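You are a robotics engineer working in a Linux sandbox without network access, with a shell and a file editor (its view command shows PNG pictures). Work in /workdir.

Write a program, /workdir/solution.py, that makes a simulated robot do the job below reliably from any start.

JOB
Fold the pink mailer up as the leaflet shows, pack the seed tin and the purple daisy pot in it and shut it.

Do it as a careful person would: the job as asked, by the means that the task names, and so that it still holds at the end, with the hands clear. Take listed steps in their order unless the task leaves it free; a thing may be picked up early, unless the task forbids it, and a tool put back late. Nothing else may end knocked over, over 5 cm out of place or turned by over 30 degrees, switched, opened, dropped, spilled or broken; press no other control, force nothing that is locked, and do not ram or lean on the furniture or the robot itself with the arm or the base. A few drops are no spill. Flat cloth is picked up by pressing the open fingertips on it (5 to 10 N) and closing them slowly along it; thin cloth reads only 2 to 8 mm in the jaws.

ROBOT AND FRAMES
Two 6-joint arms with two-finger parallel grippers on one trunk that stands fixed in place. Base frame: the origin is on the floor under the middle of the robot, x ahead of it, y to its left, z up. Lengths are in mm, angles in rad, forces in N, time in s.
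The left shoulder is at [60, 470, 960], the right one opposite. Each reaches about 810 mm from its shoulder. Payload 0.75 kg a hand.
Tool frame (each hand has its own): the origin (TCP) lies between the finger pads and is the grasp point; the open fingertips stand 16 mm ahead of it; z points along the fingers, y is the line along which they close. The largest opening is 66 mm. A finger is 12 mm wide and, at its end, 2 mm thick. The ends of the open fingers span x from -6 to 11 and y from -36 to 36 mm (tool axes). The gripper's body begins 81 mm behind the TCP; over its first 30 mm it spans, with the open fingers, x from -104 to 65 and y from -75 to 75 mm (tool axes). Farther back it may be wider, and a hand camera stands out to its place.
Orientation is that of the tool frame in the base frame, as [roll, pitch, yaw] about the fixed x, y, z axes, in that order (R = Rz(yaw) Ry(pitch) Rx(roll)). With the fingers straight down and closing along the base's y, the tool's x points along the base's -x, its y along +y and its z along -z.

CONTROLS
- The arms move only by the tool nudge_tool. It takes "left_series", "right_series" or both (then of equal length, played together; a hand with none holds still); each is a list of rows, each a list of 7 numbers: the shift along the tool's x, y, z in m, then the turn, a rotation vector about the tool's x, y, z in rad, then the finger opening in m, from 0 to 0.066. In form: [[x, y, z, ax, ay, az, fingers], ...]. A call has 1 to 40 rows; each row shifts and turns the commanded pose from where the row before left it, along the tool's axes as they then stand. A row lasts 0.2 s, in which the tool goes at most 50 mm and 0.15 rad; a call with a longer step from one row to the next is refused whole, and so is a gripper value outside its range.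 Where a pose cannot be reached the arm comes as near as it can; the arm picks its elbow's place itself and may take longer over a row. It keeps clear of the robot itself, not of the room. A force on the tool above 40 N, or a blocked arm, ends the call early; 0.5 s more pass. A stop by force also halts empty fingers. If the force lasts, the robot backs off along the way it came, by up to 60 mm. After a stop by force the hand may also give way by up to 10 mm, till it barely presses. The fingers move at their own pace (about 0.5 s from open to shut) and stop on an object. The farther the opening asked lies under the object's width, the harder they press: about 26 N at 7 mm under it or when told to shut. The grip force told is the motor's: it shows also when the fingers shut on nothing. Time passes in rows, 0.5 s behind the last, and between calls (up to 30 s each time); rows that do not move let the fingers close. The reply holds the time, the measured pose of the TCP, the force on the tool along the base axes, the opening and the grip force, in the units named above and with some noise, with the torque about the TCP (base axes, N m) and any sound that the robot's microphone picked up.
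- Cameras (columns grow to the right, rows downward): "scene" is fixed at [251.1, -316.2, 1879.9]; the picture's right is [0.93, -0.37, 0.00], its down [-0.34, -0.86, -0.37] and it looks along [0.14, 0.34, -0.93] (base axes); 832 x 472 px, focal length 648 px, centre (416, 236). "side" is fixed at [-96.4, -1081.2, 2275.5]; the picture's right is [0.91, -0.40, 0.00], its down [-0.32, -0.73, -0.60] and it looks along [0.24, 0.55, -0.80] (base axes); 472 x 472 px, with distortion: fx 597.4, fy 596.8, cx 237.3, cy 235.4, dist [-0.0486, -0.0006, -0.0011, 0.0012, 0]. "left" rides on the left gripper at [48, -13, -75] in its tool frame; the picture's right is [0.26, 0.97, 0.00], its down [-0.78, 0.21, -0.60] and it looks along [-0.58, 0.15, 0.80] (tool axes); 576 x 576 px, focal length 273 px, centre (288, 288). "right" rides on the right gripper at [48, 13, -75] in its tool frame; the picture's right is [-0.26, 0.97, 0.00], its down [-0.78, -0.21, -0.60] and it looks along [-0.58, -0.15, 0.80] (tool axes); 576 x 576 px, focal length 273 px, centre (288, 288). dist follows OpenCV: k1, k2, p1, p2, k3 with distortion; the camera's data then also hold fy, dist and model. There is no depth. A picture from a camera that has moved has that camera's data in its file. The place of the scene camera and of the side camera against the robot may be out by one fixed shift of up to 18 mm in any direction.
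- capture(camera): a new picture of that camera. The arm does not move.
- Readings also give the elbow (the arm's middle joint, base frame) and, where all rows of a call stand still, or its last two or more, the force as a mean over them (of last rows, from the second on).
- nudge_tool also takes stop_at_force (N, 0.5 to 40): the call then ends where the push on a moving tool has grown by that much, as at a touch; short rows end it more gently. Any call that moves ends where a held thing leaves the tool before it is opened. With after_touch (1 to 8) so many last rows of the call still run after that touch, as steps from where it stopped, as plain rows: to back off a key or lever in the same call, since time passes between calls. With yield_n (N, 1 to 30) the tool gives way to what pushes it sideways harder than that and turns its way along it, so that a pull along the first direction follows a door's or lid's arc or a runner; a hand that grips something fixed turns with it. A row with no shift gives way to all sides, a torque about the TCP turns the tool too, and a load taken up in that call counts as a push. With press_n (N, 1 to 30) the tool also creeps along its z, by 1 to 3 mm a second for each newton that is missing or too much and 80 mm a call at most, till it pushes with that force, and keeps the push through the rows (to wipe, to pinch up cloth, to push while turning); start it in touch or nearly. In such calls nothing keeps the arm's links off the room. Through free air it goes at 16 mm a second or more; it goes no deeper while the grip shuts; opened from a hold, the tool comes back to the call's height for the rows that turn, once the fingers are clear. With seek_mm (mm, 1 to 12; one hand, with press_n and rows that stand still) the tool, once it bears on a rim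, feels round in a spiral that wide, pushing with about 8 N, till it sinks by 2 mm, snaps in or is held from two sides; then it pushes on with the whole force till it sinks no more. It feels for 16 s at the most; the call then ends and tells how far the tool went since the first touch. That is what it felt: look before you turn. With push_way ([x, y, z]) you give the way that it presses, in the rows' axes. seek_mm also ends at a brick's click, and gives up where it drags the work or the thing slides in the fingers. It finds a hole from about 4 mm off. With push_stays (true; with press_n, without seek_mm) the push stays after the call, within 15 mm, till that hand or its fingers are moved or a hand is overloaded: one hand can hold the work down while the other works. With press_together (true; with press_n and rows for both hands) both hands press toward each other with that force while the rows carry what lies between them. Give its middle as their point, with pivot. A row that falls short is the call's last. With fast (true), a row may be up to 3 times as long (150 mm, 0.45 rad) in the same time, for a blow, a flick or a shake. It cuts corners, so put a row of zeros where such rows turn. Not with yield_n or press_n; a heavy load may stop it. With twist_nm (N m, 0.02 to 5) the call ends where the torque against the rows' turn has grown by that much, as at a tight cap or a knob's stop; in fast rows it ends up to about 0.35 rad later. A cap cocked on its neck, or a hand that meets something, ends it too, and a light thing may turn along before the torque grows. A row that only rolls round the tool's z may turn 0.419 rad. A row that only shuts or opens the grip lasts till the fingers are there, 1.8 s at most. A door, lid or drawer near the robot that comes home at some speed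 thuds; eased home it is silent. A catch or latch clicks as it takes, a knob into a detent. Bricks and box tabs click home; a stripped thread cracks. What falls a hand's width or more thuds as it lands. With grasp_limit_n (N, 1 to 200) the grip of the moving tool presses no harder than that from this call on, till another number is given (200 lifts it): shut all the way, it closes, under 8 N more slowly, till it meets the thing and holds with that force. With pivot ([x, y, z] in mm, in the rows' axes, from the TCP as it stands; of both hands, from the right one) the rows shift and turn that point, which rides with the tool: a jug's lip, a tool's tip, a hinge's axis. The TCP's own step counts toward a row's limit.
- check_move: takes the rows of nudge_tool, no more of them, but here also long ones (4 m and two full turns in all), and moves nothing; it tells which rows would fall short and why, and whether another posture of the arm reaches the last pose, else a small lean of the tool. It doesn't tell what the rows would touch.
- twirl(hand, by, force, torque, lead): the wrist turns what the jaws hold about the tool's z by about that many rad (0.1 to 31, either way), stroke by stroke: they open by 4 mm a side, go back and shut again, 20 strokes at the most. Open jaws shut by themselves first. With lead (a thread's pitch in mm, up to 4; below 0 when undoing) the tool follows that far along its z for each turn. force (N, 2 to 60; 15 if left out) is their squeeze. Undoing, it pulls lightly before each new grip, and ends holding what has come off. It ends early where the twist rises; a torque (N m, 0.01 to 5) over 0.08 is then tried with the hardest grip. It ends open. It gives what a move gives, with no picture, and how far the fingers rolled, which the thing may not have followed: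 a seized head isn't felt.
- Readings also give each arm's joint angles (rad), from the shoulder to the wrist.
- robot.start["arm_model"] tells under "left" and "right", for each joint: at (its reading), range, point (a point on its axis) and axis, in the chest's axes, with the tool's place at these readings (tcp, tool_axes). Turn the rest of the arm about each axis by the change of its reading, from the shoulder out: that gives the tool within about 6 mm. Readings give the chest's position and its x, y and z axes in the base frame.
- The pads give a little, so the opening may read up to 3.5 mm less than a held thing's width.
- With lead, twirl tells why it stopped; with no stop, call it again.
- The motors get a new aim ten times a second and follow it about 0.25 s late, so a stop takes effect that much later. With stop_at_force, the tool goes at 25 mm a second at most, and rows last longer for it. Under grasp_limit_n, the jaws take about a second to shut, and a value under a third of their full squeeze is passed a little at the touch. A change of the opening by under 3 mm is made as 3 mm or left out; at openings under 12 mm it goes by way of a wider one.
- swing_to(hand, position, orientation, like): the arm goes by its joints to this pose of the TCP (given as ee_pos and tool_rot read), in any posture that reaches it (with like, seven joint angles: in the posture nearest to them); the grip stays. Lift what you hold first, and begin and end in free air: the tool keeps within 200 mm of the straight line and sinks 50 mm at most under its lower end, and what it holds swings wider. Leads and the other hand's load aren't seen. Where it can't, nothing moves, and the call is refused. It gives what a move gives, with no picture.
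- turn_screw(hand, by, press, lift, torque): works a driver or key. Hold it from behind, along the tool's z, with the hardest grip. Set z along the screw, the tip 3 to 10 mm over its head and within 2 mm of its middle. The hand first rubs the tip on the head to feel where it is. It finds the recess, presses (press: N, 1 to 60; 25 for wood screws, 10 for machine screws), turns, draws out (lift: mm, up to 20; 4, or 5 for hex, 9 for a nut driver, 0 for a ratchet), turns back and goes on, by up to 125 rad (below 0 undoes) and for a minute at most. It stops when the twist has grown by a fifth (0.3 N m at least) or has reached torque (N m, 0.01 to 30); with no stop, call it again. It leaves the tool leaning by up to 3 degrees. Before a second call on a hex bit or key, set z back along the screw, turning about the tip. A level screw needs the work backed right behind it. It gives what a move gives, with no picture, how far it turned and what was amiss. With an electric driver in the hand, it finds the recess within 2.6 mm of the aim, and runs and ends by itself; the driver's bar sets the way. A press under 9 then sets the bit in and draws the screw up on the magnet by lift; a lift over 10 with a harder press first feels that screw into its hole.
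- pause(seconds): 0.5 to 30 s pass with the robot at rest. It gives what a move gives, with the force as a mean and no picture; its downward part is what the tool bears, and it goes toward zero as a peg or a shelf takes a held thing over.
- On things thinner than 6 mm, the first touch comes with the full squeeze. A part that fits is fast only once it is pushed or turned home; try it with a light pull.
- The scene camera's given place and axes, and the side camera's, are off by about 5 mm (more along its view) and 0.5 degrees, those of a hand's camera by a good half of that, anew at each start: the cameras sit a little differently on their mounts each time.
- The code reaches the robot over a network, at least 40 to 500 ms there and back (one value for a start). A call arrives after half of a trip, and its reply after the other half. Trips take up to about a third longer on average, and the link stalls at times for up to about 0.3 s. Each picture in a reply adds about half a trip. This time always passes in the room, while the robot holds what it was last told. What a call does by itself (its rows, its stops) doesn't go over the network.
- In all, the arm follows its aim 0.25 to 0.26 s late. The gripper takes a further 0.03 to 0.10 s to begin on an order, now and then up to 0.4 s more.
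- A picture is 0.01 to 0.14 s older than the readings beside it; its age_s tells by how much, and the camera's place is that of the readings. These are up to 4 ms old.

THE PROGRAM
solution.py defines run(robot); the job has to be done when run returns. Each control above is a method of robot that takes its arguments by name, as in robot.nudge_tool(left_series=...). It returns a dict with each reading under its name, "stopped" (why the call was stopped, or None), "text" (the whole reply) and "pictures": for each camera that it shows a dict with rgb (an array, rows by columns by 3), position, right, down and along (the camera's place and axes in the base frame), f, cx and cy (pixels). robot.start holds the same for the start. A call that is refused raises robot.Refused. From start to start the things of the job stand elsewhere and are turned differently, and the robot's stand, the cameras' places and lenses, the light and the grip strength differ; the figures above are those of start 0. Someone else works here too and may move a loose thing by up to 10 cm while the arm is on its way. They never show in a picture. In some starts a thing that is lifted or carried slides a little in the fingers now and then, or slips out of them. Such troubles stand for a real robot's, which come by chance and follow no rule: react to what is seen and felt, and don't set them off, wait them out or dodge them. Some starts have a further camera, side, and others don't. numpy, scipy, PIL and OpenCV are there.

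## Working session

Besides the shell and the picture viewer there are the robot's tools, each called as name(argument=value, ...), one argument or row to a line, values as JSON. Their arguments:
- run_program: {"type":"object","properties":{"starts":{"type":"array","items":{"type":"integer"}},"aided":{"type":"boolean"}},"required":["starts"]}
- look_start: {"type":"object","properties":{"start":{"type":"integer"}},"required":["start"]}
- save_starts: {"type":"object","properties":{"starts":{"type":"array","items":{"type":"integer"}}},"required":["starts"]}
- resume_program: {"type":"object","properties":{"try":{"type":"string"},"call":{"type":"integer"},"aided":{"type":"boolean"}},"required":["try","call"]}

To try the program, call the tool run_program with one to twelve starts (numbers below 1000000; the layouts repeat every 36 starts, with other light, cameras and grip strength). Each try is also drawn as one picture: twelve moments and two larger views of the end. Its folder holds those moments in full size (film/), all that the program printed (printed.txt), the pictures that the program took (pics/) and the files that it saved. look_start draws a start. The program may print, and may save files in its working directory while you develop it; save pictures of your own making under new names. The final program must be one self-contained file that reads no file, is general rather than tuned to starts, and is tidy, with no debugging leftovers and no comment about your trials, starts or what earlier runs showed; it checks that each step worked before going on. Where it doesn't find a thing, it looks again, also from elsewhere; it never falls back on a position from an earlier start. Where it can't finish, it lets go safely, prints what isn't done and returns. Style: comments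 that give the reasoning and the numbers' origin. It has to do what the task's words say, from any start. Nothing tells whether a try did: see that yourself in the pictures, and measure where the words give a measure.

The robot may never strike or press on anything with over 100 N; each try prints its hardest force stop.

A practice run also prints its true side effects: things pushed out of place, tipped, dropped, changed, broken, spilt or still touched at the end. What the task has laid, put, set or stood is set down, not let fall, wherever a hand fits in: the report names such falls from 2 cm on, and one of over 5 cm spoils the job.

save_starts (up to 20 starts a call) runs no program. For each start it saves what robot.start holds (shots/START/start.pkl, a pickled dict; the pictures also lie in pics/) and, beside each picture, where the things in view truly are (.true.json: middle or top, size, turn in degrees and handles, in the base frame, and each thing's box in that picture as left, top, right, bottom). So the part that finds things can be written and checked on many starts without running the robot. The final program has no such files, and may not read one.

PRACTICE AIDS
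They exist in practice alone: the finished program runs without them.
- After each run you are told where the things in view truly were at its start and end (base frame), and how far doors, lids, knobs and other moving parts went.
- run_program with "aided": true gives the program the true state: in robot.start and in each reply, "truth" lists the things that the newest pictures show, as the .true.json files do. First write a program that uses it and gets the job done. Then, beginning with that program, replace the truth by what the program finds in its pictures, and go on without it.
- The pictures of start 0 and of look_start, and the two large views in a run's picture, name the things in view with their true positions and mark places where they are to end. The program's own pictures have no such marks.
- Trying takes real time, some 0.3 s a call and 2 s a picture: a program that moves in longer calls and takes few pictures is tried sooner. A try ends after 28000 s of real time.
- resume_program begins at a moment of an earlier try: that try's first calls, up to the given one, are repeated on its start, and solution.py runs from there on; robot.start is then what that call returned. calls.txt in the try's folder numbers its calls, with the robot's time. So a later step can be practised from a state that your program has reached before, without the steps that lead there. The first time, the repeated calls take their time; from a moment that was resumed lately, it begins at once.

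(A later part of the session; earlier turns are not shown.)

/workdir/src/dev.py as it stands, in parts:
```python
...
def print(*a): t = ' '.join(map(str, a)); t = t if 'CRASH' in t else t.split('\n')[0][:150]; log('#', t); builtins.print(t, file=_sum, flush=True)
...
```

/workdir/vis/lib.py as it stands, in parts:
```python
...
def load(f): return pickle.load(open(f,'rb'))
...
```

run_program(
  starts=[1069,1097,1109,1054,2001,2006,2011,2016],
  aided=true,
)

```text
start 1069: the program ran to its end; ended at 1246 s after 624 calls; force stops 0; side effects: none; picture: runs/086_start1069/film.png
truly, at the start (base frame, mm): pink mailer middle [316.0, 165.0, 741.0], turned -87.0 degrees; seed tin middle [494.0, -2.0, 749.0], turned 75.0 degrees; pink mailer inside top [320.0, 165.0, 743.0], turned -87.0 degrees; purple daisy pot middle [359.0, -140.0, 758.0], turned -143.0 degrees; pink mailer right inner wall middle [325.0, -22.0, 741.0], turned to 0.0 degrees (shut 90.0, open 0.0); pink mailer right wall top middle [323.0, 13.0, 741.0], turned to 0.0 degrees (shut 90.0, open 0.0); pink mailer right outer wall middle [321.0, 49.0, 741.0], turned to -0.0 degrees (shut 90.0, open 0.0); pink mailer right back ear middle [406.0, 65.0, 741.0], turned to 0.0 degrees (shut 90.0, open 0.0); pink mailer right front ear middle [236.0, 57.0, 741.0], turned to -0.0 degrees (shut 90.0, open 0.0); pink mailer left back ear middle [396.0, 273.0, 741.0], turned to 0.0 degrees (shut 90.0, open 0.0); pink mailer left outer wall middle [311.0, 281.0, 741.0], turned to -0.0 degrees (shut 90.0, open 0.0); pink mailer back wall middle [403.0, 169.0, 741.0], turned to -0.0 degrees (shut 90.0, open 0.0); pink mailer left wall top middle [309.0, 317.0, 741.0], turned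 to 0.0 degrees (shut 90.0, open 0.0); pink mailer right lid wing middle [492.0, 77.0, 741.0], turned to 0.0 degrees (shut 90.0, open 0.0); pink mailer left front ear middle [226.0, 265.0, 741.0], turned to -0.0 degrees (shut 90.0, open 0.0); pink mailer left inner wall middle [307.0, 352.0, 741.0], turned to 0.0 degrees (shut 90.0, open 0.0)
truly, at the end (base frame, mm): pink mailer middle [384.0, 21.0, 741.0], turned -92.0 degrees; seed tin middle [382.0, 5.0, 752.0], turned 63.0 degrees; pink mailer inside top [388.0, 21.0, 743.0], turned -92.0 degrees; purple daisy pot middle [407.0, 53.0, 761.0], turned -135.0 degrees; pink mailer right wall top middle [381.0, -59.0, 806.0], turned to 92.9 degrees (shut 90.0, open 0.0); pink mailer left wall top middle [387.0, 101.0, 806.0], turned to 93.1 degrees (shut 90.0, open 0.0); pink mailer right outer wall middle [381.0, -63.0, 774.0], turned to 89.6 degrees (shut 90.0, open 0.0); pink mailer left outer wall middle [387.0, 104.0, 774.0], turned to 89.6 degrees (shut 90.0, open 0.0); pink mailer right back ear middle [410.0, -60.0, 772.0], turned to 89.7 degrees (shut 90.0, open 0.0); pink mailer right lid wing middle [383.0, -49.0, 780.0], turned to 93.8 degrees (shut 90.0, open 0.0); pink mailer right inner wall middle [381.0, -55.0, 774.0], turned to 86.5 degrees (shut 90.0, open 0.0); pink mailer left lid wing middle [388.0, 91.0, 780.0], turned to 93.6 degrees (shut 90.0, open 0.0); pink mailer left inner wall middle [386.0, 97.0, 774.0], turned to 86.3 degrees (shut 90.0, open 0.0); pink mailer left back ear middle [416.0, 100.0, 772.0], turned to 90.0 degrees (shut 90.0, open 0.0); pink mailer left front ear middle [356.0, 102.0, 773.0], turned to 89.9 degrees (shut 90.0, open 0.0); pink mailer right front ear middle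 [350.0, -58.0, 773.0], turned to 89.5 degrees (shut 90.0, open 0.0)
truly, parts that move: pink mailer right inner wall turns from 90 (shut) to 0 (open) degrees: 0 at the start, -0.1 to 109.5 on the way, 86.5 at the end; pink mailer right wall top turns from 90 (shut) to 0 (open) degrees: 0 at the start, 0 to 99 on the way, 92.9 at the end; pink mailer right outer wall turns from 90 (shut) to 0 (open) degrees: -0 at the start, -0.1 to 90.4 on the way, 89.6 at the end; pink mailer right back ear turns from 90 (shut) to 0 (open) degrees: 0 at the start, -29.7 to 172 on the way, 89.7 at the end; pink mailer right front ear turns from 90 (shut) to 0 (open) degrees: -0 at the start, -13 to 172 on the way, 89.5 at the end; pink mailer left back ear turns from 90 (shut) to 0 (open) degrees: 0 at the start, -18.9 to 172 on the way, 90 at the end; pink mailer left outer wall turns from 90 (shut) to 0 (open) degrees: -0 at the start, -0 to 90.7 on the way, 89.6 at the end; pink mailer back wall turns from 90 (shut) to 0 (open) degrees: -0 at the start, -0 to 149.7 on the way, 90.2 at the end

start 1097: the program ran to its end; ended at 1180 s after 682 calls; force stops 0; side effects: none; picture: runs/086_start1097/film.png
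truly, at the start (base frame, mm): pink mailer middle [406.0, 120.0, 741.0], turned -63.0 degrees; seed tin middle [353.0, -92.0, 749.0], turned 126.0 degrees; pink mailer inside top [410.0, 122.0, 743.0], turned -63.0 degrees; purple daisy pot middle [446.0, -182.0, 758.0], turned -42.0 degrees; pink mailer left outer wall middle [354.0, 224.0, 741.0], turned to -0.0 degrees (shut 90.0, open 0.0); pink mailer left wall top middle [338.0, 256.0, 741.0], turned to 0.0 degrees (shut 90.0, open 0.0); pink mailer left back ear middle [435.0, 251.0, 741.0], turned to 0.0 degrees (shut 90.0, open 0.0); pink mailer right front ear middle [377.0, -11.0, 741.0], turned to -0.0 degrees (shut 90.0, open 0.0); pink mailer left front ear middle [283.0, 175.0, 741.0], turned to -0.0 degrees (shut 90.0, open 0.0); pink mailer back wall middle [484.0, 160.0, 741.0], turned to -0.0 degrees (shut 90.0, open 0.0); pink mailer left inner wall middle [322.0, 287.0, 741.0], turned to 0.0 degrees (shut 90.0, open 0.0); pink mailer front wall middle [329.0, 82.0, 741.0], turned to 0.0 degrees (shut 90.0, open 0.0); pink mailer right inner wall middle [491.0, -46.0, 741.0], turned to 0.0 degrees (shut 90.0, open 0.0); pink mailer left lid wing middle [516.0, 283.0, 741.0], turned to 0.0 degrees (shut 90.0, open 0.0); pink mailer right wall top middle [475.0, -15.0, 741.0], turned to 0.0 degrees (shut 90.0, open 0.0); pink mailer right outer wall middle [459.0, 17.0, 741.0], turned to -0.0 degrees (shut 90.0, open 0.0)
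truly, at the end (base frame, mm): pink mailer middle [399.0, 12.0, 741.0], turned -94.0 degrees; seed tin middle [392.0, -4.0, 752.0], turned 113.0 degrees; pink mailer inside top [403.0, 12.0, 743.0], turned -94.0 degrees; purple daisy pot middle [421.0, 39.0, 761.0], turned -36.0 degrees; pink mailer right wall top middle [393.0, -68.0, 806.0], turned to 92.9 degrees (shut 90.0, open 0.0); pink mailer left wall top middle [405.0, 92.0, 806.0], turned to 90.9 degrees (shut 90.0, open 0.0); pink mailer right outer wall middle [393.0, -71.0, 774.0], turned to 89.6 degrees (shut 90.0, open 0.0); pink mailer left outer wall middle [405.0, 95.0, 774.0], turned to 89.6 degrees (shut 90.0, open 0.0); pink mailer right back ear middle [422.0, -70.0, 772.0], turned to 89.9 degrees (shut 90.0, open 0.0); pink mailer right lid wing middle [395.0, -59.0, 780.0], turned to 91.3 degrees (shut 90.0, open 0.0); pink mailer left lid wing middle [406.0, 82.0, 780.0], turned to 93.3 degrees (shut 90.0, open 0.0); pink mailer right inner wall middle [393.0, -64.0, 774.0], turned to 86.5 degrees (shut 90.0, open 0.0); pink mailer left inner wall middle [405.0, 88.0, 774.0], turned to 88.5 degrees (shut 90.0, open 0.0); pink mailer left front ear middle [375.0, 94.0, 773.0], turned to 89.7 degrees (shut 90.0, open 0.0); pink mailer left back ear middle [435.0, 90.0, 772.0], turned to 89.5 degrees (shut 90.0, open 0.0); pink mailer right front ear middle [362.0, -65.0, 773.0], turned to 89.6 degrees (shut 90.0, open 0.0)
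truly, parts that move: pink mailer left outer wall turns from 90 (shut) to 0 (open) degrees: -0 at the start, -0.5 to 90.7 on the way, 89.6 at the end; pink mailer left wall top turns from 90 (shut) to 0 (open) degrees: 0 at the start, 0 to 91.9 on the way, 90.9 at the end; pink mailer left back ear turns from 90 (shut) to 0 (open) degrees: 0 at the start, -15.8 to 172 on the way, 89.5 at the end; pink mailer right front ear turns from 90 (shut) to 0 (open) degrees: -0 at the start, -11.6 to 172 on the way, 89.6 at the end; pink mailer left front ear turns from 90 (shut) to 0 (open) degrees: -0 at the start, -11.1 to 172 on the way, 89.7 at the end; pink mailer back wall turns from 90 (shut) to 0 (open) degrees: -0 at the start, -0 to 148.5 on the way, 91.2 at the end; pink mailer left inner wall turns from 90 (shut) to 0 (open) degrees: 0 at the start, 0 to 109.7 on the way, 88.5 at the end; pink mailer front wall turns from 90 (shut) to 0 (open) degrees: 0 at the start, 0 to 143.4 on the way, 89.3 at the end

start 1109: the program ran to its end; ended at 1256 s after 676 calls; force stops 0; side effects: none; picture: runs/086_start1109/film.png
truly, at the start (base frame, mm): pink mailer middle [345.0, 100.0, 741.0], turned -112.0 degrees; seed tin middle [284.0, -217.0, 749.0], turned -140.0 degrees; pink mailer inside top [348.0, 98.0, 743.0], turned -112.0 degrees; purple daisy pot middle [400.0, -142.0, 758.0], turned 119.0 degrees; pink mailer front wall middle [265.0, 131.0, 741.0], turned to 0.0 degrees (shut 90.0, open 0.0); pink mailer left outer wall middle [387.0, 208.0, 741.0], turned to -0.0 degrees (shut 90.0, open 0.0); pink mailer left front ear middle [304.0, 227.0, 741.0], turned to -0.0 degrees (shut 90.0, open 0.0); pink mailer back wall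 middle [425.0, 68.0, 741.0], turned to -0.0 degrees (shut 90.0, open 0.0); pink mailer left wall top middle [401.0, 241.0, 741.0], turned to 0.0 degrees (shut 90.0, open 0.0); pink mailer left back ear middle [462.0, 165.0, 741.0], turned to 0.0 degrees (shut 90.0, open 0.0); pink mailer right front ear middle [227.0, 34.0, 741.0], turned to -0.0 degrees (shut 90.0, open 0.0); pink mailer right outer wall middle [302.0, -8.0, 741.0], turned to -0.0 degrees (shut 90.0, open 0.0); pink mailer left inner wall middle [414.0, 274.0, 741.0], turned to 0.0 degrees (shut 90.0, open 0.0); pink mailer right back ear middle [386.0, -28.0, 741.0], turned to 0.0 degrees (shut 90.0, open 0.0); pink mailer right wall top middle [289.0, -42.0, 741.0], turned to 0.0 degrees (shut 90.0, open 0.0); pink mailer lid middle [504.0, 37.0, 741.0], turned to -0.0 degrees (shut 90.0, open 0.0)
truly, at the end (base frame, mm): pink mailer middle [390.0, 23.0, 741.0], turned -89.0 degrees; seed tin middle [386.0, 4.0, 752.0], turned -149.0 degrees; pink mailer inside top [394.0, 23.0, 743.0], turned -89.0 degrees; purple daisy pot middle [412.0, 50.0, 761.0], turned 126.0 degrees; pink mailer right wall top middle [391.0, -58.0, 806.0], turned to 93.1 degrees (shut 90.0, open 0.0); pink mailer left wall top middle [389.0, 103.0, 807.0], turned to 86.9 degrees (shut 90.0, open 0.0); pink mailer right outer wall middle [391.0, -61.0, 774.0], turned to 89.6 degrees (shut 90.0, open 0.0); pink mailer right lid wing middle [392.0, -48.0, 780.0], turned to 93.3 degrees (shut 90.0, open 0.0); pink mailer right back ear middle [421.0, -57.0, 772.0], turned to 89.5 degrees (shut 90.0, open 0.0); pink mailer right inner wall middle [391.0, -54.0, 774.0], turned to 86.2 degrees (shut 90.0, open 0.0); pink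 mailer right front ear middle [361.0, -58.0, 773.0], turned to 89.5 degrees (shut 90.0, open 0.0); pink mailer left outer wall middle [389.0, 106.0, 774.0], turned to 89.6 degrees (shut 90.0, open 0.0); pink mailer left back ear middle [419.0, 103.0, 772.0], turned to 89.5 degrees (shut 90.0, open 0.0); pink mailer left lid wing middle [391.0, 93.0, 780.0], turned to 94.6 degrees (shut 90.0, open 0.0); pink mailer left inner wall middle [389.0, 99.0, 775.0], turned to 92.4 degrees (shut 90.0, open 0.0); pink mailer left front ear middle [359.0, 102.0, 773.0], turned to 89.8 degrees (shut 90.0, open 0.0)
truly, parts that move: pink mailer front wall turns from 90 (shut) to 0 (open) degrees: 0 at the start, 0 to 142.6 on the way, 89.2 at the end; pink mailer left outer wall turns from 90 (shut) to 0 (open) degrees: -0 at the start, -0.1 to 90.7 on the way, 89.6 at the end; pink mailer left front ear turns from 90 (shut) to 0 (open) degrees: -0 at the start, -9.5 to 172 on the way, 89.8 at the end; pink mailer back wall turns from 90 (shut) to 0 (open) degrees: -0 at the start, -0 to 148.6 on the way, 90.1 at the end; pink mailer left wall top turns from 90 (shut) to 0 (open) degrees: 0 at the start, 0 to 89.3 on the way, 86.9 at the end; pink mailer left back ear turns from 90 (shut) to 0 (open) degrees: 0 at the start, -16.6 to 172 on the way, 89.5 at the end; pink mailer right front ear turns from 90 (shut) to 0 (open) degrees: -0 at the start, -10 to 172 on the way, 89.5 at the end; pink mailer right outer wall turns from 90 (shut) to 0 (open) degrees: -0 at the start, -1.4 to 90.4 on the way, 89.6 at the end

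start 1054: the program ran to its end; ended at 1368 s after 622 calls; force stops 0; side effects: none; picture: runs/086_start1054/film.png
truly, at the start (base frame, mm): pink mailer middle [316.0, 40.0, 741.0], turned -66.0 degrees; seed tin middle [510.0, -41.0, 749.0], turned -77.0 degrees; pink mailer inside top [320.0, 42.0, 743.0], turned -66.0 degrees; purple daisy pot middle [582.0, -50.0, 758.0], turned 8.0 degrees; pink mailer left back ear middle [351.0, 170.0, 741.0], turned to 0.0 degrees (shut 90.0, open 0.0); pink mailer left lid wing middle [433.0, 198.0, 741.0], turned to 0.0 degrees (shut 90.0, open 0.0); pink mailer left outer wall middle [268.0, 146.0, 741.0], turned to -0.0 degrees (shut 90.0, open 0.0); pink mailer left wall top middle [254.0, 179.0, 741.0], turned to 0.0 degrees (shut 90.0, open 0.0); pink mailer left inner wall middle [239.0, 211.0, 741.0], turned to 0.0 degrees (shut 90.0, open 0.0); pink mailer back wall middle [395.0, 76.0, 741.0], turned to -0.0 degrees (shut 90.0, open 0.0); pink mailer lid middle [472.0, 111.0, 741.0], turned to -0.0 degrees (shut 90.0, open 0.0); pink mailer left front ear middle [196.0, 100.0, 741.0], turned to -0.0 degrees (shut 90.0, open 0.0); pink mailer tuck flap middle [546.0, 144.0, 741.0], turned to -0.0 degrees (shut 90.0, open 0.0); pink mailer right back ear middle [436.0, -19.0, 741.0], turned to 0.0 degrees (shut 90.0, open 0.0); pink mailer front wall middle [238.0, 5.0, 741.0], turned to 0.0 degrees (shut 90.0, open 0.0); pink mailer right lid wing middle [512.0, 23.0, 741.0], turned to 0.0 degrees (shut 90.0, open 0.0)
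truly, at the end (base frame, mm): pink mailer middle [382.0, 15.0, 741.0], turned -92.0 degrees; seed tin middle [378.0, -3.0, 752.0], turned -89.0 degrees; pink mailer inside top [386.0, 14.0, 743.0], turned -92.0 degrees; purple daisy pot middle [403.0, 43.0, 761.0], turned 17.0 degrees; pink mailer right wall top middle [379.0, -66.0, 806.0], turned to 93.5 degrees (shut 90.0, open 0.0); pink mailer left wall top middle [384.0, 95.0, 806.0], turned to 92.9 degrees (shut 90.0, open 0.0); pink mailer right outer wall middle [379.0, -69.0, 774.0], turned to 89.6 degrees (shut 90.0, open 0.0); pink mailer left outer wall middle [384.0, 98.0, 774.0], turned to 89.6 degrees (shut 90.0, open 0.0); pink mailer right back ear middle [409.0, -66.0, 772.0], turned to 89.5 degrees (shut 90.0, open 0.0); pink mailer right lid wing middle [381.0, -56.0, 780.0], turned to 92.9 degrees (shut 90.0, open 0.0); pink mailer right inner wall middle [379.0, -62.0, 774.0], turned to 85.8 degrees (shut 90.0, open 0.0); pink mailer left lid wing middle [386.0, 85.0, 780.0], turned to 92.8 degrees (shut 90.0, open 0.0); pink mailer left inner wall middle [384.0, 91.0, 774.0], turned to 86.4 degrees (shut 90.0, open 0.0); pink mailer left back ear middle [414.0, 93.0, 772.0], turned to 90.0 degrees (shut 90.0, open 0.0); pink mailer right front ear middle [349.0, -65.0, 773.0], turned to 89.5 degrees (shut 90.0, open 0.0); pink mailer left front ear middle [354.0, 95.0, 773.0], turned to 90.0 degrees (shut 90.0, open 0.0)
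truly, parts that move: pink mailer left back ear turns from 90 (shut) to 0 (open) degrees: 0 at the start, -18.4 to 172 on the way, 90 at the end; pink mailer left lid wing turns from 90 (shut) to 0 (open) degrees: 0 at the start, -2.7 to 172 on the way, 92.8 at the end; pink mailer left outer wall turns from 90 (shut) to 0 (open) degrees: -0 at the start, -0 to 90.8 on the way, 89.6 at the end; pink mailer left wall top turns from 90 (shut) to 0 (open) degrees: 0 at the start, 0 to 94 on the way, 92.9 at the end; pink mailer left inner wall turns from 90 (shut) to 0 (open) degrees: 0 at the start, 0 to 110 on the way, 86.4 at the end; pink mailer back wall turns from 90 (shut) to 0 (open) degrees: -0 at the start, -0 to 149.9 on the way, 90.4 at the end; pink mailer lid turns from 90 (shut) to 0 (open) degrees: -0 at the start, -8.5 to 91.5 on the way, 91.5 at the end; pink mailer left front ear turns from 90 (shut) to 0 (open) degrees: -0 at the start, -11.2 to 172 on the way, 90 at the end

start 2001: the program ran to its end; ended at 1280 s after 610 calls; force stops 0; side effects: none; picture: runs/086_start2001/film.png
truly, at the start (base frame, mm): pink mailer middle [344.0, 71.0, 741.0], turned -89.0 degrees; seed tin middle [460.0, -129.0, 749.0], turned 55.0 degrees; pink mailer inside top [348.0, 71.0, 743.0], turned -89.0 degrees; purple daisy pot middle [611.0, -109.0, 758.0], turned -142.0 degrees; pink mailer left outer wall middle [342.0, 187.0, 741.0], turned to -0.0 degrees (shut 90.0, open 0.0); pink mailer left wall top middle [341.0, 223.0, 741.0], turned to 0.0 degrees (shut 90.0, open 0.0); pink mailer left back ear middle [427.0, 176.0, 741.0], turned to 0.0 degrees (shut 90.0, open 0.0); pink mailer left inner wall middle [341.0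, 258.0, 741.0], turned to 0.0 degrees (shut 90.0, open 0.0); pink mailer left front ear middle [257.0, 174.0, 741.0], turned to -0.0 degrees (shut 90.0, open 0.0); pink mailer back wall middle [430.0, 73.0, 741.0], turned to -0.0 degrees (shut 90.0, open 0.0); pink mailer left lid wing middle [514.0, 170.0, 741.0], turned to 0.0 degrees (shut 90.0, open 0.0); pink mailer front wall middle [258.0, 70.0, 741.0], turned to -0.0 degrees (shut 90.0, open 0.0); pink mailer lid middle [515.0, 74.0, 741.0], turned to -0.0 degrees (shut 90.0, open 0.0); pink mailer right back ear middle [430.0, -31.0, 741.0], turned to 0.0 degrees (shut 90.0, open 0.0); pink mailer right outer wall middle [345.0, -45.0, 741.0], turned to -0.0 degrees (shut 90.0, open 0.0); pink mailer right front ear middle [260.0, -34.0, 741.0], turned to -0.0 degrees (shut 90.0, open 0.0)
truly, at the end (base frame, mm): pink mailer middle [388.0, 14.0, 741.0], turned -91.0 degrees; seed tin middle [379.0, -2.0, 752.0], turned 45.0 degrees; purple daisy pot middle [404.0, 44.0, 761.0], turned -144.0 degrees; pink mailer right wall top middle [386.0, -66.0, 806.0], turned to 91.7 degrees (shut 90.0, open 0.0); pink mailer left wall top middle [390.0, 94.0, 806.0], turned to 93.0 degrees (shut 90.0, open 0.0); pink mailer right outer wall middle [386.0, -70.0, 774.0], turned to 89.6 degrees (shut 90.0, open 0.0); pink mailer left outer wall middle [390.0, 97.0, 774.0], turned to 89.6 degrees (shut 90.0, open 0.0); pink mailer right back ear middle [416.0, -67.0, 772.0], turned to 89.8 degrees (shut 90.0, open 0.0); pink mailer right lid wing middle [388.0, -57.0, 780.0], turned to 92.2 degrees (shut 90.0, open 0.0); pink mailer left lid wing middle [391.0, 85.0, 780.0], turned to 92.7 degrees (shut 90.0, open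 0.0); pink mailer right inner wall middle [386.0, -63.0, 774.0], turned to 87.7 degrees (shut 90.0, open 0.0); pink mailer left inner wall middle [390.0, 90.0, 774.0], turned to 86.4 degrees (shut 90.0, open 0.0); pink mailer left back ear middle [420.0, 93.0, 772.0], turned to 89.9 degrees (shut 90.0, open 0.0); pink mailer left front ear middle [360.0, 94.0, 773.0], turned to 89.9 degrees (shut 90.0, open 0.0); pink mailer right front ear middle [356.0, -66.0, 773.0], turned to 89.6 degrees (shut 90.0, open 0.0); pink mailer lid middle [389.0, 14.0, 804.0], turned to 91.4 degrees (shut 90.0, open 0.0)
truly, parts that move: pink mailer left outer wall turns from 90 (shut) to 0 (open) degrees: -0 at the start, -0.1 to 90.7 on the way, 89.6 at the end; pink mailer left wall top turns from 90 (shut) to 0 (open) degrees: 0 at the start, 0 to 95.5 on the way, 93 at the end; pink mailer left back ear turns from 90 (shut) to 0 (open) degrees: 0 at the start, -17.6 to 172 on the way, 89.9 at the end; pink mailer left inner wall turns from 90 (shut) to 0 (open) degrees: 0 at the start, 0 to 109.3 on the way, 86.4 at the end; pink mailer left front ear turns from 90 (shut) to 0 (open) degrees: -0 at the start, -9.5 to 172 on the way, 89.9 at the end; pink mailer back wall turns from 90 (shut) to 0 (open) degrees: -0 at the start, -0 to 149.4 on the way, 90.2 at the end; pink mailer left lid wing turns from 90 (shut) to 0 (open) degrees: 0 at the start, -4 to 172 on the way, 92.7 at the end; pink mailer front wall turns from 90 (shut) to 0 (open) degrees: -0 at the start, -0 to 142.5 on the way, 89.3 at the end

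start 2006: the program ran to its end; ended at 1153 s after 652 calls; force stops 0; side effects: none; picture: runs/086_start2006/film.png
truly, at the start (base frame, mm): pink mailer middle [300.0, 93.0, 741.0], turned -73.0 degrees; seed tin middle [495.0, -41.0, 749.0], turned -87.0 degrees; pink mailer inside top [304.0, 94.0, 743.0], turned -73.0 degrees; purple daisy pot middle [446.0, -139.0, 758.0], turned -116.0 degrees; pink mailer right inner wall middle [355.0, -86.0, 741.0], turned to 0.0 degrees (shut 90.0, open 0.0); pink mailer right wall top middle [345.0, -52.0, 741.0], turned to 0.0 degrees (shut 90.0, open 0.0); pink mailer back wall middle [383.0, 118.0, 741.0], turned to -0.0 degrees (shut 90.0, open 0.0); pink mailer left back ear middle [351.0, 217.0, 741.0], turned to 0.0 degrees (shut 90.0, open 0.0); pink mailer left outer wall middle [266.0, 204.0, 741.0], turned to -0.0 degrees (shut 90.0, open 0.0); pink mailer right outer wall middle [334.0, -18.0, 741.0], turned to -0.0 degrees (shut 90.0, open 0.0); pink mailer right front ear middle [249.0, -31.0, 741.0], turned to -0.0 degrees (shut 90.0, open 0.0); pink mailer left wall top middle [256.0, 238.0, 741.0], turned to 0.0 degrees (shut 90.0, open 0.0); pink mailer front wall middle [218.0, 68.0, 741.0], turned to -0.0 degrees (shut 90.0, open 0.0); pink mailer left front ear middle [189.0, 167.0, 741.0], turned to -0.0 degrees (shut 90.0, open 0.0); pink mailer lid middle [464.0, 143.0, 741.0], turned to -0.0 degrees (shut 90.0, open 0.0); pink mailer left lid wing middle [436.0, 235.0, 741.0], turned to 0.0 degrees (shut 90.0, open 0.0)
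truly, at the end (base frame, mm): pink mailer middle [396.0, 11.0, 741.0], turned -94.0 degrees; seed tin middle [392.0, -7.0, 752.0], turned -103.0 degrees; pink mailer inside top [400.0, 11.0, 743.0], turned -94.0 degrees; purple daisy pot middle [415.0, 37.0, 761.0], turned -111.0 degrees; pink mailer right wall top middle [391.0, -69.0, 806.0], turned to 93.6 degrees (shut 90.0, open 0.0); pink mailer left wall top middle [401.0, 91.0, 806.0], turned to 93.1 degrees (shut 90.0, open 0.0); pink mailer right outer wall middle [391.0, -73.0, 774.0], turned to 89.6 degrees (shut 90.0, open 0.0); pink mailer right back ear middle [421.0, -71.0, 772.0], turned to 89.5 degrees (shut 90.0, open 0.0); pink mailer right lid wing middle [393.0, -61.0, 780.0], turned to 91.5 degrees (shut 90.0, open 0.0); pink mailer left outer wall middle [401.0, 94.0, 774.0], turned to 89.6 degrees (shut 90.0, open 0.0); pink mailer right inner wall middle [391.0, -65.0, 774.0], turned to 85.8 degrees (shut 90.0, open 0.0); pink mailer left lid wing middle [402.0, 81.0, 780.0], turned to 92.8 degrees (shut 90.0, open 0.0); pink mailer left inner wall middle [401.0, 87.0, 774.0], turned to 86.3 degrees (shut 90.0, open 0.0); pink mailer left back ear middle [431.0, 89.0, 772.0], turned to 89.5 degrees (shut 90.0, open 0.0); pink mailer right front ear middle [361.0, -67.0, 773.0], turned to 89.7 degrees (shut 90.0, open 0.0); pink mailer left front ear middle [371.0, 93.0, 773.0], turned to 89.6 degrees (shut 90.0, open 0.0)
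truly, parts that move: pink mailer right inner wall turns from 90 (shut) to 0 (open) degrees: 0 at the start, 0 to 108.9 on the way, 85.8 at the end; pink mailer right wall top turns from 90 (shut) to 0 (open) degrees: 0 at the start, 0 to 99 on the way, 93.6 at the end; pink mailer back wall turns from 90 (shut) to 0 (open) degrees: -0 at the start, -0 to 149.3 on the way, 91 at the end; pink mailer left back ear turns from 90 (shut) to 0 (open) degrees: 0 at the start, -17.1 to 172 on the way, 89.5 at the end; pink mailer left outer wall turns from 90 (shut) to 0 (open) degrees: -0 at the start, -0.3 to 90.5 on the way, 89.6 at the end; pink mailer right outer wall turns from 90 (shut) to 0 (open) degrees: -0 at the start, -1.3 to 90.5 on the way, 89.6 at the end; pink mailer right front ear turns from 90 (shut) to 0 (open) degrees: -0 at the start, -11.8 to 172 on the way, 89.7 at the end; pink mailer left wall top turns from 90 (shut) to 0 (open) degrees: 0 at the start, 0 to 94.5 on the way, 93.1 at the end

start 2011: the program ran to its end; ended at 1155 s after 641 calls; force stops 0; side effects: none; picture: runs/086_start2011/film.png
truly, at the start (base frame, mm): pink mailer middle [300.0, 106.0, 741.0], turned -92.0 degrees; seed tin middle [276.0, -232.0, 749.0], turned 161.0 degrees; pink mailer inside top [304.0, 106.0, 743.0], turned -92.0 degrees; purple daisy pot middle [466.0, -96.0, 758.0], turned -61.0 degrees; pink mailer back wall middle [387.0, 103.0, 741.0], turned to -0.0 degrees (shut 90.0, open 0.0); pink mailer left back ear middle [389.0, 206.0, 741.0], turned to 0.0 degrees (shut 90.0, open 0.0); pink mailer lid middle [472.0, 100.0, 741.0], turned to -0.0 degrees (shut 90.0, open 0.0); pink mailer left lid wing middle [475.0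, 195.0, 741.0], turned to 0.0 degrees (shut 90.0, open 0.0); pink mailer left outer wall middle [305.0, 222.0, 741.0], turned to -0.0 degrees (shut 90.0, open 0.0); pink mailer left wall top middle [306.0, 258.0, 741.0], turned to 0.0 degrees (shut 90.0, open 0.0); pink mailer right inner wall middle [293.0, -81.0, 741.0], turned to 0.0 degrees (shut 90.0, open 0.0); pink mailer right back ear middle [381.0, -1.0, 741.0], turned to 0.0 degrees (shut 90.0, open 0.0); pink mailer right lid wing middle [468.0, 4.0, 741.0], turned to 0.0 degrees (shut 90.0, open 0.0); pink mailer left inner wall middle [307.0, 293.0, 741.0], turned to 0.0 degrees (shut 90.0, open 0.0); pink mailer right wall top middle [295.0, -46.0, 741.0], turned to 0.0 degrees (shut 90.0, open 0.0); pink mailer tuck flap middle [553.0, 97.0, 741.0], turned to -0.0 degrees (shut 90.0, open 0.0)
truly, at the end (base frame, mm): pink mailer middle [387.0, 17.0, 741.0], turned -92.0 degrees; seed tin middle [384.0, -1.0, 752.0], turned 146.0 degrees; pink mailer inside top [391.0, 17.0, 743.0], turned -92.0 degrees; purple daisy pot middle [409.0, 43.0, 761.0], turned -55.0 degrees; pink mailer right wall top middle [383.0, -63.0, 806.0], turned to 93.1 degrees (shut 90.0, open 0.0); pink mailer left wall top middle [390.0, 97.0, 806.0], turned to 93.2 degrees (shut 90.0, open 0.0); pink mailer right outer wall middle [383.0, -67.0, 774.0], turned to 89.6 degrees (shut 90.0, open 0.0); pink mailer right back ear middle [413.0, -64.0, 772.0], turned to 90.0 degrees (shut 90.0, open 0.0); pink mailer right lid wing middle [385.0, -54.0, 780.0], turned to 92.1 degrees (shut 90.0, open 0.0); pink mailer left outer wall middle [390.0, 100.0, 774.0], turned to 89.6 degrees (shut 90.0, open 0.0); pink mailer right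 inner wall middle [384.0, -59.0, 774.0], turned to 86.3 degrees (shut 90.0, open 0.0); pink mailer left lid wing middle [391.0, 87.0, 780.0], turned to 93.1 degrees (shut 90.0, open 0.0); pink mailer left inner wall middle [390.0, 93.0, 774.0], turned to 86.2 degrees (shut 90.0, open 0.0); pink mailer left back ear middle [420.0, 96.0, 772.0], turned to 89.5 degrees (shut 90.0, open 0.0); pink mailer right front ear middle [353.0, -62.0, 773.0], turned to 89.9 degrees (shut 90.0, open 0.0); pink mailer left front ear middle [360.0, 98.0, 773.0], turned to 89.6 degrees (shut 90.0, open 0.0)
truly, parts that move: pink mailer back wall turns from 90 (shut) to 0 (open) degrees: -0 at the start, -0 to 150 on the way, 90.3 at the end; pink mailer left back ear turns from 90 (shut) to 0 (open) degrees: 0 at the start, -17.4 to 172 on the way, 89.5 at the end; pink mailer lid turns from 90 (shut) to 0 (open) degrees: -0 at the start, -9.9 to 91.5 on the way, 91.5 at the end; pink mailer left lid wing turns from 90 (shut) to 0 (open) degrees: 0 at the start, -3.7 to 172 on the way, 93.1 at the end; pink mailer left outer wall turns from 90 (shut) to 0 (open) degrees: -0 at the start, -0 to 90.5 on the way, 89.6 at the end; pink mailer left wall top turns from 90 (shut) to 0 (open) degrees: 0 at the start, 0 to 95.4 on the way, 93.2 at the end; pink mailer right inner wall turns from 90 (shut) to 0 (open) degrees: 0 at the start, 0 to 109.8 on the way, 86.3 at the end; pink mailer right back ear turns from 90 (shut) to 0 (open) degrees: 0 at the start, -30.3 to 172 on the way, 90 at the end

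start 2016: the program ran to its end; ended at 1417 s after 758 calls; force stops 0; side effects: none; picture: runs/086_start2016/film.png
truly, at the start (base frame, mm): pink mailer middle [319.0, 202.0, 741.0], turned -98.0 degrees; seed tin middle [332.0, -81.0, 749.0], turned 105.0 degrees; pink mailer inside top [323.0, 201.0, 743.0], turned -98.0 degrees; purple daisy pot middle [492.0, 3.0, 758.0], turned 118.0 degrees; pink mailer left wall top middle [340.0, 353.0, 741.0], turned to 0.0 degrees (shut 90.0, open 0.0); pink mailer left outer wall middle [335.0, 317.0, 741.0], turned to -0.0 degrees (shut 90.0, open 0.0); pink mailer left inner wall middle [344.0, 387.0, 741.0], turned to 0.0 degrees (shut 90.0, open 0.0); pink mailer left back ear middle [418.0, 294.0, 741.0], turned to 0.0 degrees (shut 90.0, open 0.0); pink mailer left front ear middle [249.0, 316.0, 741.0], turned to -0.0 degrees (shut 90.0, open 0.0); pink mailer back wall middle [405.0, 190.0, 741.0], turned to -0.0 degrees (shut 90.0, open 0.0); pink mailer front wall middle [234.0, 213.0, 741.0], turned to 0.0 degrees (shut 90.0, open 0.0); pink mailer left lid wing middle [502.0, 274.0, 741.0], turned to 0.0 degrees (shut 90.0, open 0.0); pink mailer right inner wall middle [295.0, 17.0, 741.0], turned to 0.0 degrees (shut 90.0, open 0.0); pink mailer right wall top middle [299.0, 51.0, 741.0], turned to 0.0 degrees (shut 90.0, open 0.0); pink mailer lid middle [489.0, 179.0, 741.0], turned to -0.0 degrees (shut 90.0, open 0.0); pink mailer right outer wall middle [304.0, 87.0, 741.0], turned to -0.0 degrees (shut 90.0, open 0.0)
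truly, at the end (base frame, mm): pink mailer middle [398.0, 9.0, 741.0], turned -92.0 degrees; seed tin middle [393.0, -10.0, 752.0], turned 97.0 degrees; pink mailer inside top [402.0, 9.0, 743.0], turned -92.0 degrees; purple daisy pot middle [421.0, 37.0, 761.0], turned 125.0 degrees; pink mailer right wall top middle [396.0, -71.0, 806.0], turned to 92.9 degrees (shut 90.0, open 0.0); pink mailer left wall top middle [400.0, 89.0, 806.0], turned to 92.9 degrees (shut 90.0, open 0.0); pink mailer right outer wall middle [395.0, -74.0, 774.0], turned to 89.6 degrees (shut 90.0, open 0.0); pink mailer right lid wing middle [397.0, -62.0, 780.0], turned to 92.3 degrees (shut 90.0, open 0.0); pink mailer left outer wall middle [400.0, 93.0, 774.0], turned to 89.6 degrees (shut 90.0, open 0.0); pink mailer right back ear middle [425.0, -72.0, 772.0], turned to 89.5 degrees (shut 90.0, open 0.0); pink mailer right inner wall middle [396.0, -67.0, 774.0], turned to 86.4 degrees (shut 90.0, open 0.0); pink mailer left lid wing middle [401.0, 80.0, 780.0], turned to 93.3 degrees (shut 90.0, open 0.0); pink mailer left back ear middle [429.0, 88.0, 772.0], turned to 90.1 degrees (shut 90.0, open 0.0); pink mailer left inner wall middle [400.0, 85.0, 774.0], turned to 86.5 degrees (shut 90.0, open 0.0); pink mailer right front ear middle [365.0, -70.0, 773.0], turned to 89.5 degrees (shut 90.0, open 0.0); pink mailer left front ear middle [369.0, 90.0, 773.0], turned to 90.0 degrees (shut 90.0, open 0.0)
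truly, parts that move: pink mailer left wall top turns from 90 (shut) to 0 (open) degrees: 0 at the start, 0 to 94 on the way, 92.9 at the end; pink mailer left outer wall turns from 90 (shut) to 0 (open) degrees: -0 at the start, -0 to 90.7 on the way, 89.6 at the end; pink mailer left inner wall turns from 90 (shut) to 0 (open) degrees: 0 at the start, 0 to 110 on the way, 86.5 at the end; pink mailer left back ear turns from 90 (shut) to 0 (open) degrees: 0 at the start, -16.4 to 172 on the way, 90.1 at the end; pink mailer left front ear turns from 90 (shut) to 0 (open) degrees: -0 at the start, -10.8 to 172 on the way, 90 at the end; pink mailer back wall turns from 90 (shut) to 0 (open) degrees: -0 at the start, -0 to 148.4 on the way, 90.3 at the end; pink mailer front wall turns from 90 (shut) to 0 (open) degrees: 0 at the start, 0 to 143.2 on the way, 89.3 at the end; pink mailer left lid wing turns from 90 (shut) to 0 (open) degrees: 0 at the start, -3.7 to 172 on the way, 93.3 at the end
```

```bash
cd /workdir; grep -n -B14 -A14 'holds up' runs/086_start1109/out.txt | cut -c1-220; echo; grep -n -A32 -- '-- pack the seed tin' runs/086_start1097/out.txt | cut -c1-200
```

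```text
308-# c419 fold the left side wall [393  19  -1] front=90 back=88 LO=90 LT=80 LI=99 LFE=90 LW=1
309--- latch the left side wall
310-# c419 latch the left side wall [393  19  -1]
311--- lean the lid back
312-420 grip.travel |l [59 154 125] e[2 2 -6] F[-3 1 2] w44.9 |r [-53 -38 47] e[2 -1 0] F[0 0 0] w2.0
313-421 swing_lid.grip |l [59 100 106] e[1 0 -6] F[-5 2 3] w44.9 |r [-53 -38 47] e[2 -1 0] F[-1 -2 0] w2.0
314-422 grip.pinch |l [58 99 106] e[1 -1 -6] F[-4 1 1] w2.0 |r [-53 -38 47] e[3 -2 0] F[0 0 0] w2.0
315-423 lean_lid.swing_lid |l [63 101 106] e[-1 1 -5] F[7 -3 -5] w2.0 |r [-53 -38 47] e[3 -1 0] F[0 1 0] w2.0 box(-0,2,0,t0) lid=-8 LW=-3
316-424 swing_lid.back_off |l [63 101 106] e[-1 1 -5] F[-1 1 0] w45.2 |r [-53 -38 47] e[3 -1 0] F[0 0 0] w2.0 LW=1
317-425 swing_lid.back_off |l [70 152 130] e[0 1 -2] F[6 -1 -4] w45.2 |r [-53 -38 47] e[3 -1 0] F[0 0 0] w2.0
318-428 LOOK [393.9  19.1  -0.9] back=88 lid=-7 LW=1 | err [ 0.8  0.1 -0.2] LT+5 LI-5 0.4s 
319-# c428 lean the lid back [393  19  -1] lid=-8
320--- fold the right side wall
321-429 look.release |r [-53 -52 102] e[8 3 17] F[5 6 -3] w35.9 box(1,2,-1,t0)
322:# trying again to fold the right side wall: something holds up the right hand
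323-435 LOOK [395.4  21.4  -2. ] front=90 back=88 lid=-7 tuck=2 LO=90 LT=85 LI=94 LFE=90 LBE=90 LW=2 RO=2 RT=-0 RI=-0 RFE=95 RBE=94 RW=0 | err [0.5 0.1 0.5] LT+5 LI-5 2.0s 
324-436 hold_front.travel |l [-56 58 82] e[2 0 -3] F[-3 3 2] w30.0
325-437 fold_side.hold_front |l [-55 41 45] e[-1 1 -1] F[-3 3 5] w30.0
326-438 fold_side.hold_front |l [-55 41 45] e[0 1 -2] F[-1 0 -1] w7.8
327-439 hold_front.pinch |l [-55 40 45] e[0 0 -1] F[3 -3 0] w2.0
328-440 fold_side.hold_front |l [-55 41 45] e[-1 1 -2] F[1 -1 10] w2.0
329-442 LOOK [394.4  22.8  -2.5] front=89 | err [ 0.3  1.  -0.3] LT+5 LI-5 0.3s 
330-443 fold_side.travel |l [-55 39 45] e[-1 1 -2] F[1 -2 8] w2.0 |r [4 -240 36] e[-2 0 1] F[-4 -1 2]
331-444 fold_side |l [-55 39 45] e[-1 1 -2] F[1 -2 10] w2.0 |r [2 -231 13] e[-4 1 -1] F[-4 -1 3]
332-447 fold_side |l [-53 46 52] e[1 -1 -2] F[5 -4 -4] w2.0 box(1,-0,1,t10)
333-448 fold_side |l [-51 48 52] e[3 1 -2] F[3 -2 -3] w2.0 |r [11 -197 27] e[5 -4 1] F[0 -4 -5] box(4,2,1,t10) RO=3
334-449 fold_side |l [-52 40 45] e[2 2 -2] F[0 1 15] w2.0 |r [8 -179 51] e[2 -1 1] F[0 -3 -6] box(2,1,1,t0) RO=28 RT=9 RI=8
335-450 LOOK [397.7  24.   -1.6] RO=28 RT=9 RI=8 | err [ 1.2  0.1 -0.1] LT+5 LI-5 0.2s 
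336-451 fold_side |l [-55 40 45] e[2 2 -2] F[0 0 16] w2.0 |r [9 -92 88] e[3 -3 1] F[-4 -4 3] RO=85 RT=5 RI=4

363:-- pack the seed tin
364-492 look.release |l [-58 53 86] e[4 -1 2] F[5 -4 -4] w35.9 box(0,-3,-0,t0)
365-496 LOOK [396.2  21.5  -2.8]  | err [0.6 1.3 0. ] LT+5 LI-5 RT+3 RI-3 0.3s 
366-498 THING seed tin [ 556.4 -245.7] err [2.4 2.5]
367-499 hover.travel |r [172 -258 60] e[-1 1 0] F[-6 -3 3]
368-502 THING seed tin [ 557.5 -246.5] err [3.5 1.7]
369-503 pack.pick |r [174 -263 25] e[0 -3 -1] F[2 1 3]
370-507 pick.grasp |r [174 -262 8] e[-1 -2 1] F[2 1 3]
371-508 pick.grasp |r [173 -263 6] e[-1 -3 -1] F[1 -1 4] w48.8
372-509 pack.carry |r [175 -261 55] e[2 -2 2] F[1 0 -4] w48.8
373-510 pack.carry |r [175 -259 55] e[1 0 2] F[0 0 -4] w48.8
374-512 LOOK [396.1  21.6  -2.7]  | err [0.5 1.4 0.1] LT+5 LI-5 RT+3 RI-3? 0.2s 
375-513 pack.carry |r [-29 -225 52] e[1 0 -1] F[4 5 -3] w48.8
376-514 pack.carry |r [-30 -190 86] e[0 0 -1] F[0 0 -5] w48.8
377-515 pack.carry |r [-33 -17 86] e[-3 2 -1] F[-6 -9 1] w48.8
378-516 pack.carry |r [-13 -19 86] e[0 0 0] F[-4 -9 -1] w48.8 LO=89
379-517 pack.set_down |r [-6 -17 21] e[-1 2 4] F[0 2 2] w48.8
380-518 pack.set_down |r [-6 -18 9] e[-1 1 4] F[0 -3 3] w48.8
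381-519 pack.set_down |r [-7 -20 6] e[-2 -1 1] F[-5 -8 1] w56.9
382-520 pack.set_down |r [-18 -20 106] e[-1 -1 1] F[1 0 -4] w56.9
383-524 LOOK [396.3  21.7  -2.7]  | err [0.7 1.6 0.1] LT+5 LI-5 RT+3 RI-3 0.2s 
384-# c524 pack the seed tin [396  20  -3]
385--- pack the purple daisy pot
386-526 THING purple daisy pot [ 643.3 -246.7] err [1.3 2.2]
387-527 hover.travel |r [258 -257 92] e[-2 0 0] F[-8 -4 1] box(-0,-2,-0,t0)
388-531 THING purple daisy pot [ 645.8 -247. ] err [3.8 1.8]
389-532 pack.pick |r [255 -261 41] e[-7 -5 -3] F[-6 -3 2] box(-0,-2,-0,t0)
390-536 pick.grasp |r [259 -258 14] e[-3 -1 -7] F[-7 -3 2] box(-0,-2,-0,t0)
391-537 pick.grasp |r [261 -258 14] e[-1 -2 -7] F[-9 -3 2] w38.6 box(-0,-2,-0,t0)
392-538 pack.carry |r [266 -253 71] e[6 3 4] F[2 0 -6] w38.6 box(-0,-2,-0,t0)
393-540 pack.carry |r [264 -253 76] e[4 4 9] F[12 4 -4] w38.6 box(-0,-2,-0,t0)
394-542 LOOK [396.2  21.5  -2.8]  | err [ 0.3  1.4 -0. ] LT+5 LI-5 RT+3? RI-3? 0.2s 
395-543 pack.carry |r [-29 -221 72] e[1 4 5] F[4 5 -4] w38.6
```

```bash
cd /workdir; cat > tmp/trims.py <<'E'
import glob,pickle,sys,numpy as np
np.set_printoptions(precision=0,suppress=True,linewidth=220)
d=sys.argv[1]
for f in sorted(glob.glob(d+'/c*.pkl'),key=lambda f:int(f.split('/c')[-1][:-4])):
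    c=pickle.load(open(f,'rb'))
    print(c['n'],c['what'][:22].ljust(22),*[f"{h[0]} {c['arm'][h]['trim'][0]*1000} {c['arm'][h]['trim'][1]*1000} {int(c['arm'][h]['sure'])}" for h in ('left','right')])
E
python3 tmp/trims.py runs/086_start1109 | sed 's/\. / /g; s/\.]/]/g' | awk 'NR%2==0'; echo; python3 tmp/trims.py runs/086_start1097 | sed 's/\. / /g; s/\.]/]/g' | awk 'NR%3==0'; sed -n 426,436p runs/086_start1109/calls.txt | tr '\n' ';'; grep -n 'look.release' runs/086_start1109/out.txt | cut -c1-140
```

```text
57 find the seed tin      l [-2 -1  3 -1 -3 -1] [-2 -3 -0  4  2 -1] 1 r [-1 -1  4  5 -1  9] [-0  4 -1 -8 -1 -4] 1
84 move the purple daisy  l [-2 -1  3 -1 -3 -1] [-2 -3 -0  4  2 -1] 1 r [ 3  0 -7 -3 -1  6] [-1  2  3 -6  8 -6] 1
142 prise up a lid wing    l [-2  3  5 -1 -0  2] [-0 -4 -3 -2 -3  5] 1 r [-1  5 -4 -3  3  1] [-1  3  1 -2  3  1] 1
207 bend the front wall    l [ 2  1  2 -2 -3 -3] [ 2 -1 -4  1 -8 -3] 1 r [-5  6 -4 -8  5 -2] [-1  2 -0 -1  6  6] 1
271 fold the front wall    l [ 3  2  7 -1 -0  9] [ 1 -1 -1 -6 -6  0] 1 r [-2  5 -6  1 -5  4] [ -9   4   2 -10  -6  -3] 1
324 fold the left front ea l [ 1  8  1  5  4 -2] [ 2  6 -2  1  4 -9] 1 r [-2  5 -2  6 -1  2] [-5  1  2 -5 -4 -8] 1
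373 fold the right front e l [ 1  8  0  2 -0 -0] [ 1  3 -2 -1  1 -9] 1 r [-3  1 -1 -2  0  5] [-3 -5  6 -6 -8  1] 1
428 lean the lid back      l [-5 -5 -0  8 10  4] [ -4  -9  -3  -3   8 -11] 1 r [-3  1  0  3  0 -7] [-5 -2  6  5 -4  1] 1
506 pack the seed tin      l [-7 -9  6 11  4 -9] [ -5 -11  -3   7   9 -11] 1 r [ 0 -1  9  3 -2  1] [-4 -6  5 -4 -8 -3] 1
558 bend the tuck flap     l [ -4   2  -2   3   5 -11] [-5  5 -3  2  6 -4] 1 r [ 2  3 -2  4  5  4] [-4  1  0 -7  2 -6] 1
587 bend the right lid win l [3 2 2 2 7 2] [-3 -1 -3 -5 -0 -0] 1 r [-2  2 -1 -1  1  3] [-7 -2  0 -6  3  1] 1
652 fold the right lid win l [ 4 -2  4  0  4  4] [ 1  0 -3 -3 -5  1] 1 r [-6  2  1  3  1 -1] [-4 -0 -1 -2 -3 -9] 1

65 find the purple daisy  l [-1 -2  2  4  2  5] [-3 -3  0 -9  3 -2] 1 r [ 4  1 10  3  5 -1] [-0 -3  0 -3 -2  1] 1
172 prise up a lid wing    l [ 3 -0 -4  3  0  1] [-5  0  2  0 -3 -2] 1 r [-3  5 -2  6  6 10] [ -3   3  -6 -10   0  -9] 1
261 fold the back wall     l [-2 -3  4  0  1 -6] [-2 -1  3  0  1  3] 1 r [ 3  2 -2  1 -1  3] [-0  3 -0 -0  0  1] 1
349 fold the left front ea l [ 3  3 -1  2 -0 -2] [-1 -2  6 -1 -3 -2] 1 r [ 1 -1 -7  1  8  2] [ 2  5 -1 -1  1 -3] 1
447 latch the left side wa l [ 1  2 -1  1 -2  9] [ 5 -2 -7 -4 -2  7] 1 r [ 6  4 -2 -3  1  2] [ 4  2 -3  4  0  2] 1
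524 pack the seed tin      l [ 2  6 -1 -6  1  2] [-2  3 -5 -2 -2  5] 1 r [ 4  1  8 -1 -2  2] [ 3 -4  3  5 -8 -6] 1
584 bend the left lid wing l [ 0  7 -2 -3  3  2] [ 1  5 -5 -2  6 -0] 1 r [ 0  5 -1  2  6  4] [-1 -2 -4 -0  3  7] 1
653 fold the right lid win l [ 1  7  2 -4  0  3] [-2 -2 -5 -5 -3 -2] 1 r [ 0 -1  2  3  1 -3] [-3  3 -4 -1 -0 -2] 1
426 783.4 s nudge_tool;427 783.6 s capture;428 783.9 s capture;429 787.0 s nudge_tool;430 789.0 s nudge_tool;431 797.7 s nudge_tool;432 798.6 s swing_to;433 798.8 s capture;434 799.0 s capture;435 799.3 s capture;436 808.1 s nudge_tool;116:143 look.release |r [168 -51 32] e[0 1 -3] F[6 5 -5]
205:272 look.release |r [-10 -142 33] e[-1 0 -2] F[5 3 -5]
239:325 look.release |r [-15 -22 89] e[6 0 -1] F[-1 0 -4] w45.6
273:374 look.release |l [-21 20 91] e[-1 -1 1] F[1 -1 -2] w46.0
321:429 look.release |r [-53 -52 102] e[8 3 17] F[5 6 -3] w35.9 box(1,2,-1,t0)
353:463 look.release |l [-57 54 81] e[2 0 -3] F[7 -5 -4] w35.9 box(-2,0,-0,t0)
424:568 look.release |r [-7 -105 75] e[-1 2 -1] F[4 4 -6] w13.7 LO=89
439:588 look.release |l [-3 102 78] e[2 -1 2] F[4 -3 -5] w14.0 box(-0,-2,0,t0)
456:611 look.release |r [-102 -17 87] e[-1 3 0] F[4 10 -1] w29.6 box(-1,0,1,t0)
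465:626 look.release |r [-100 -19 87] e[0 2 -1] F[4 9 -2] w29.6 box(-1,-2,0,t0)
482:653 look.release |l [-98 17 92] e[0 -1 4] F[5 -7 -2] w29.6 box(-1,-2,-1,t0)
```

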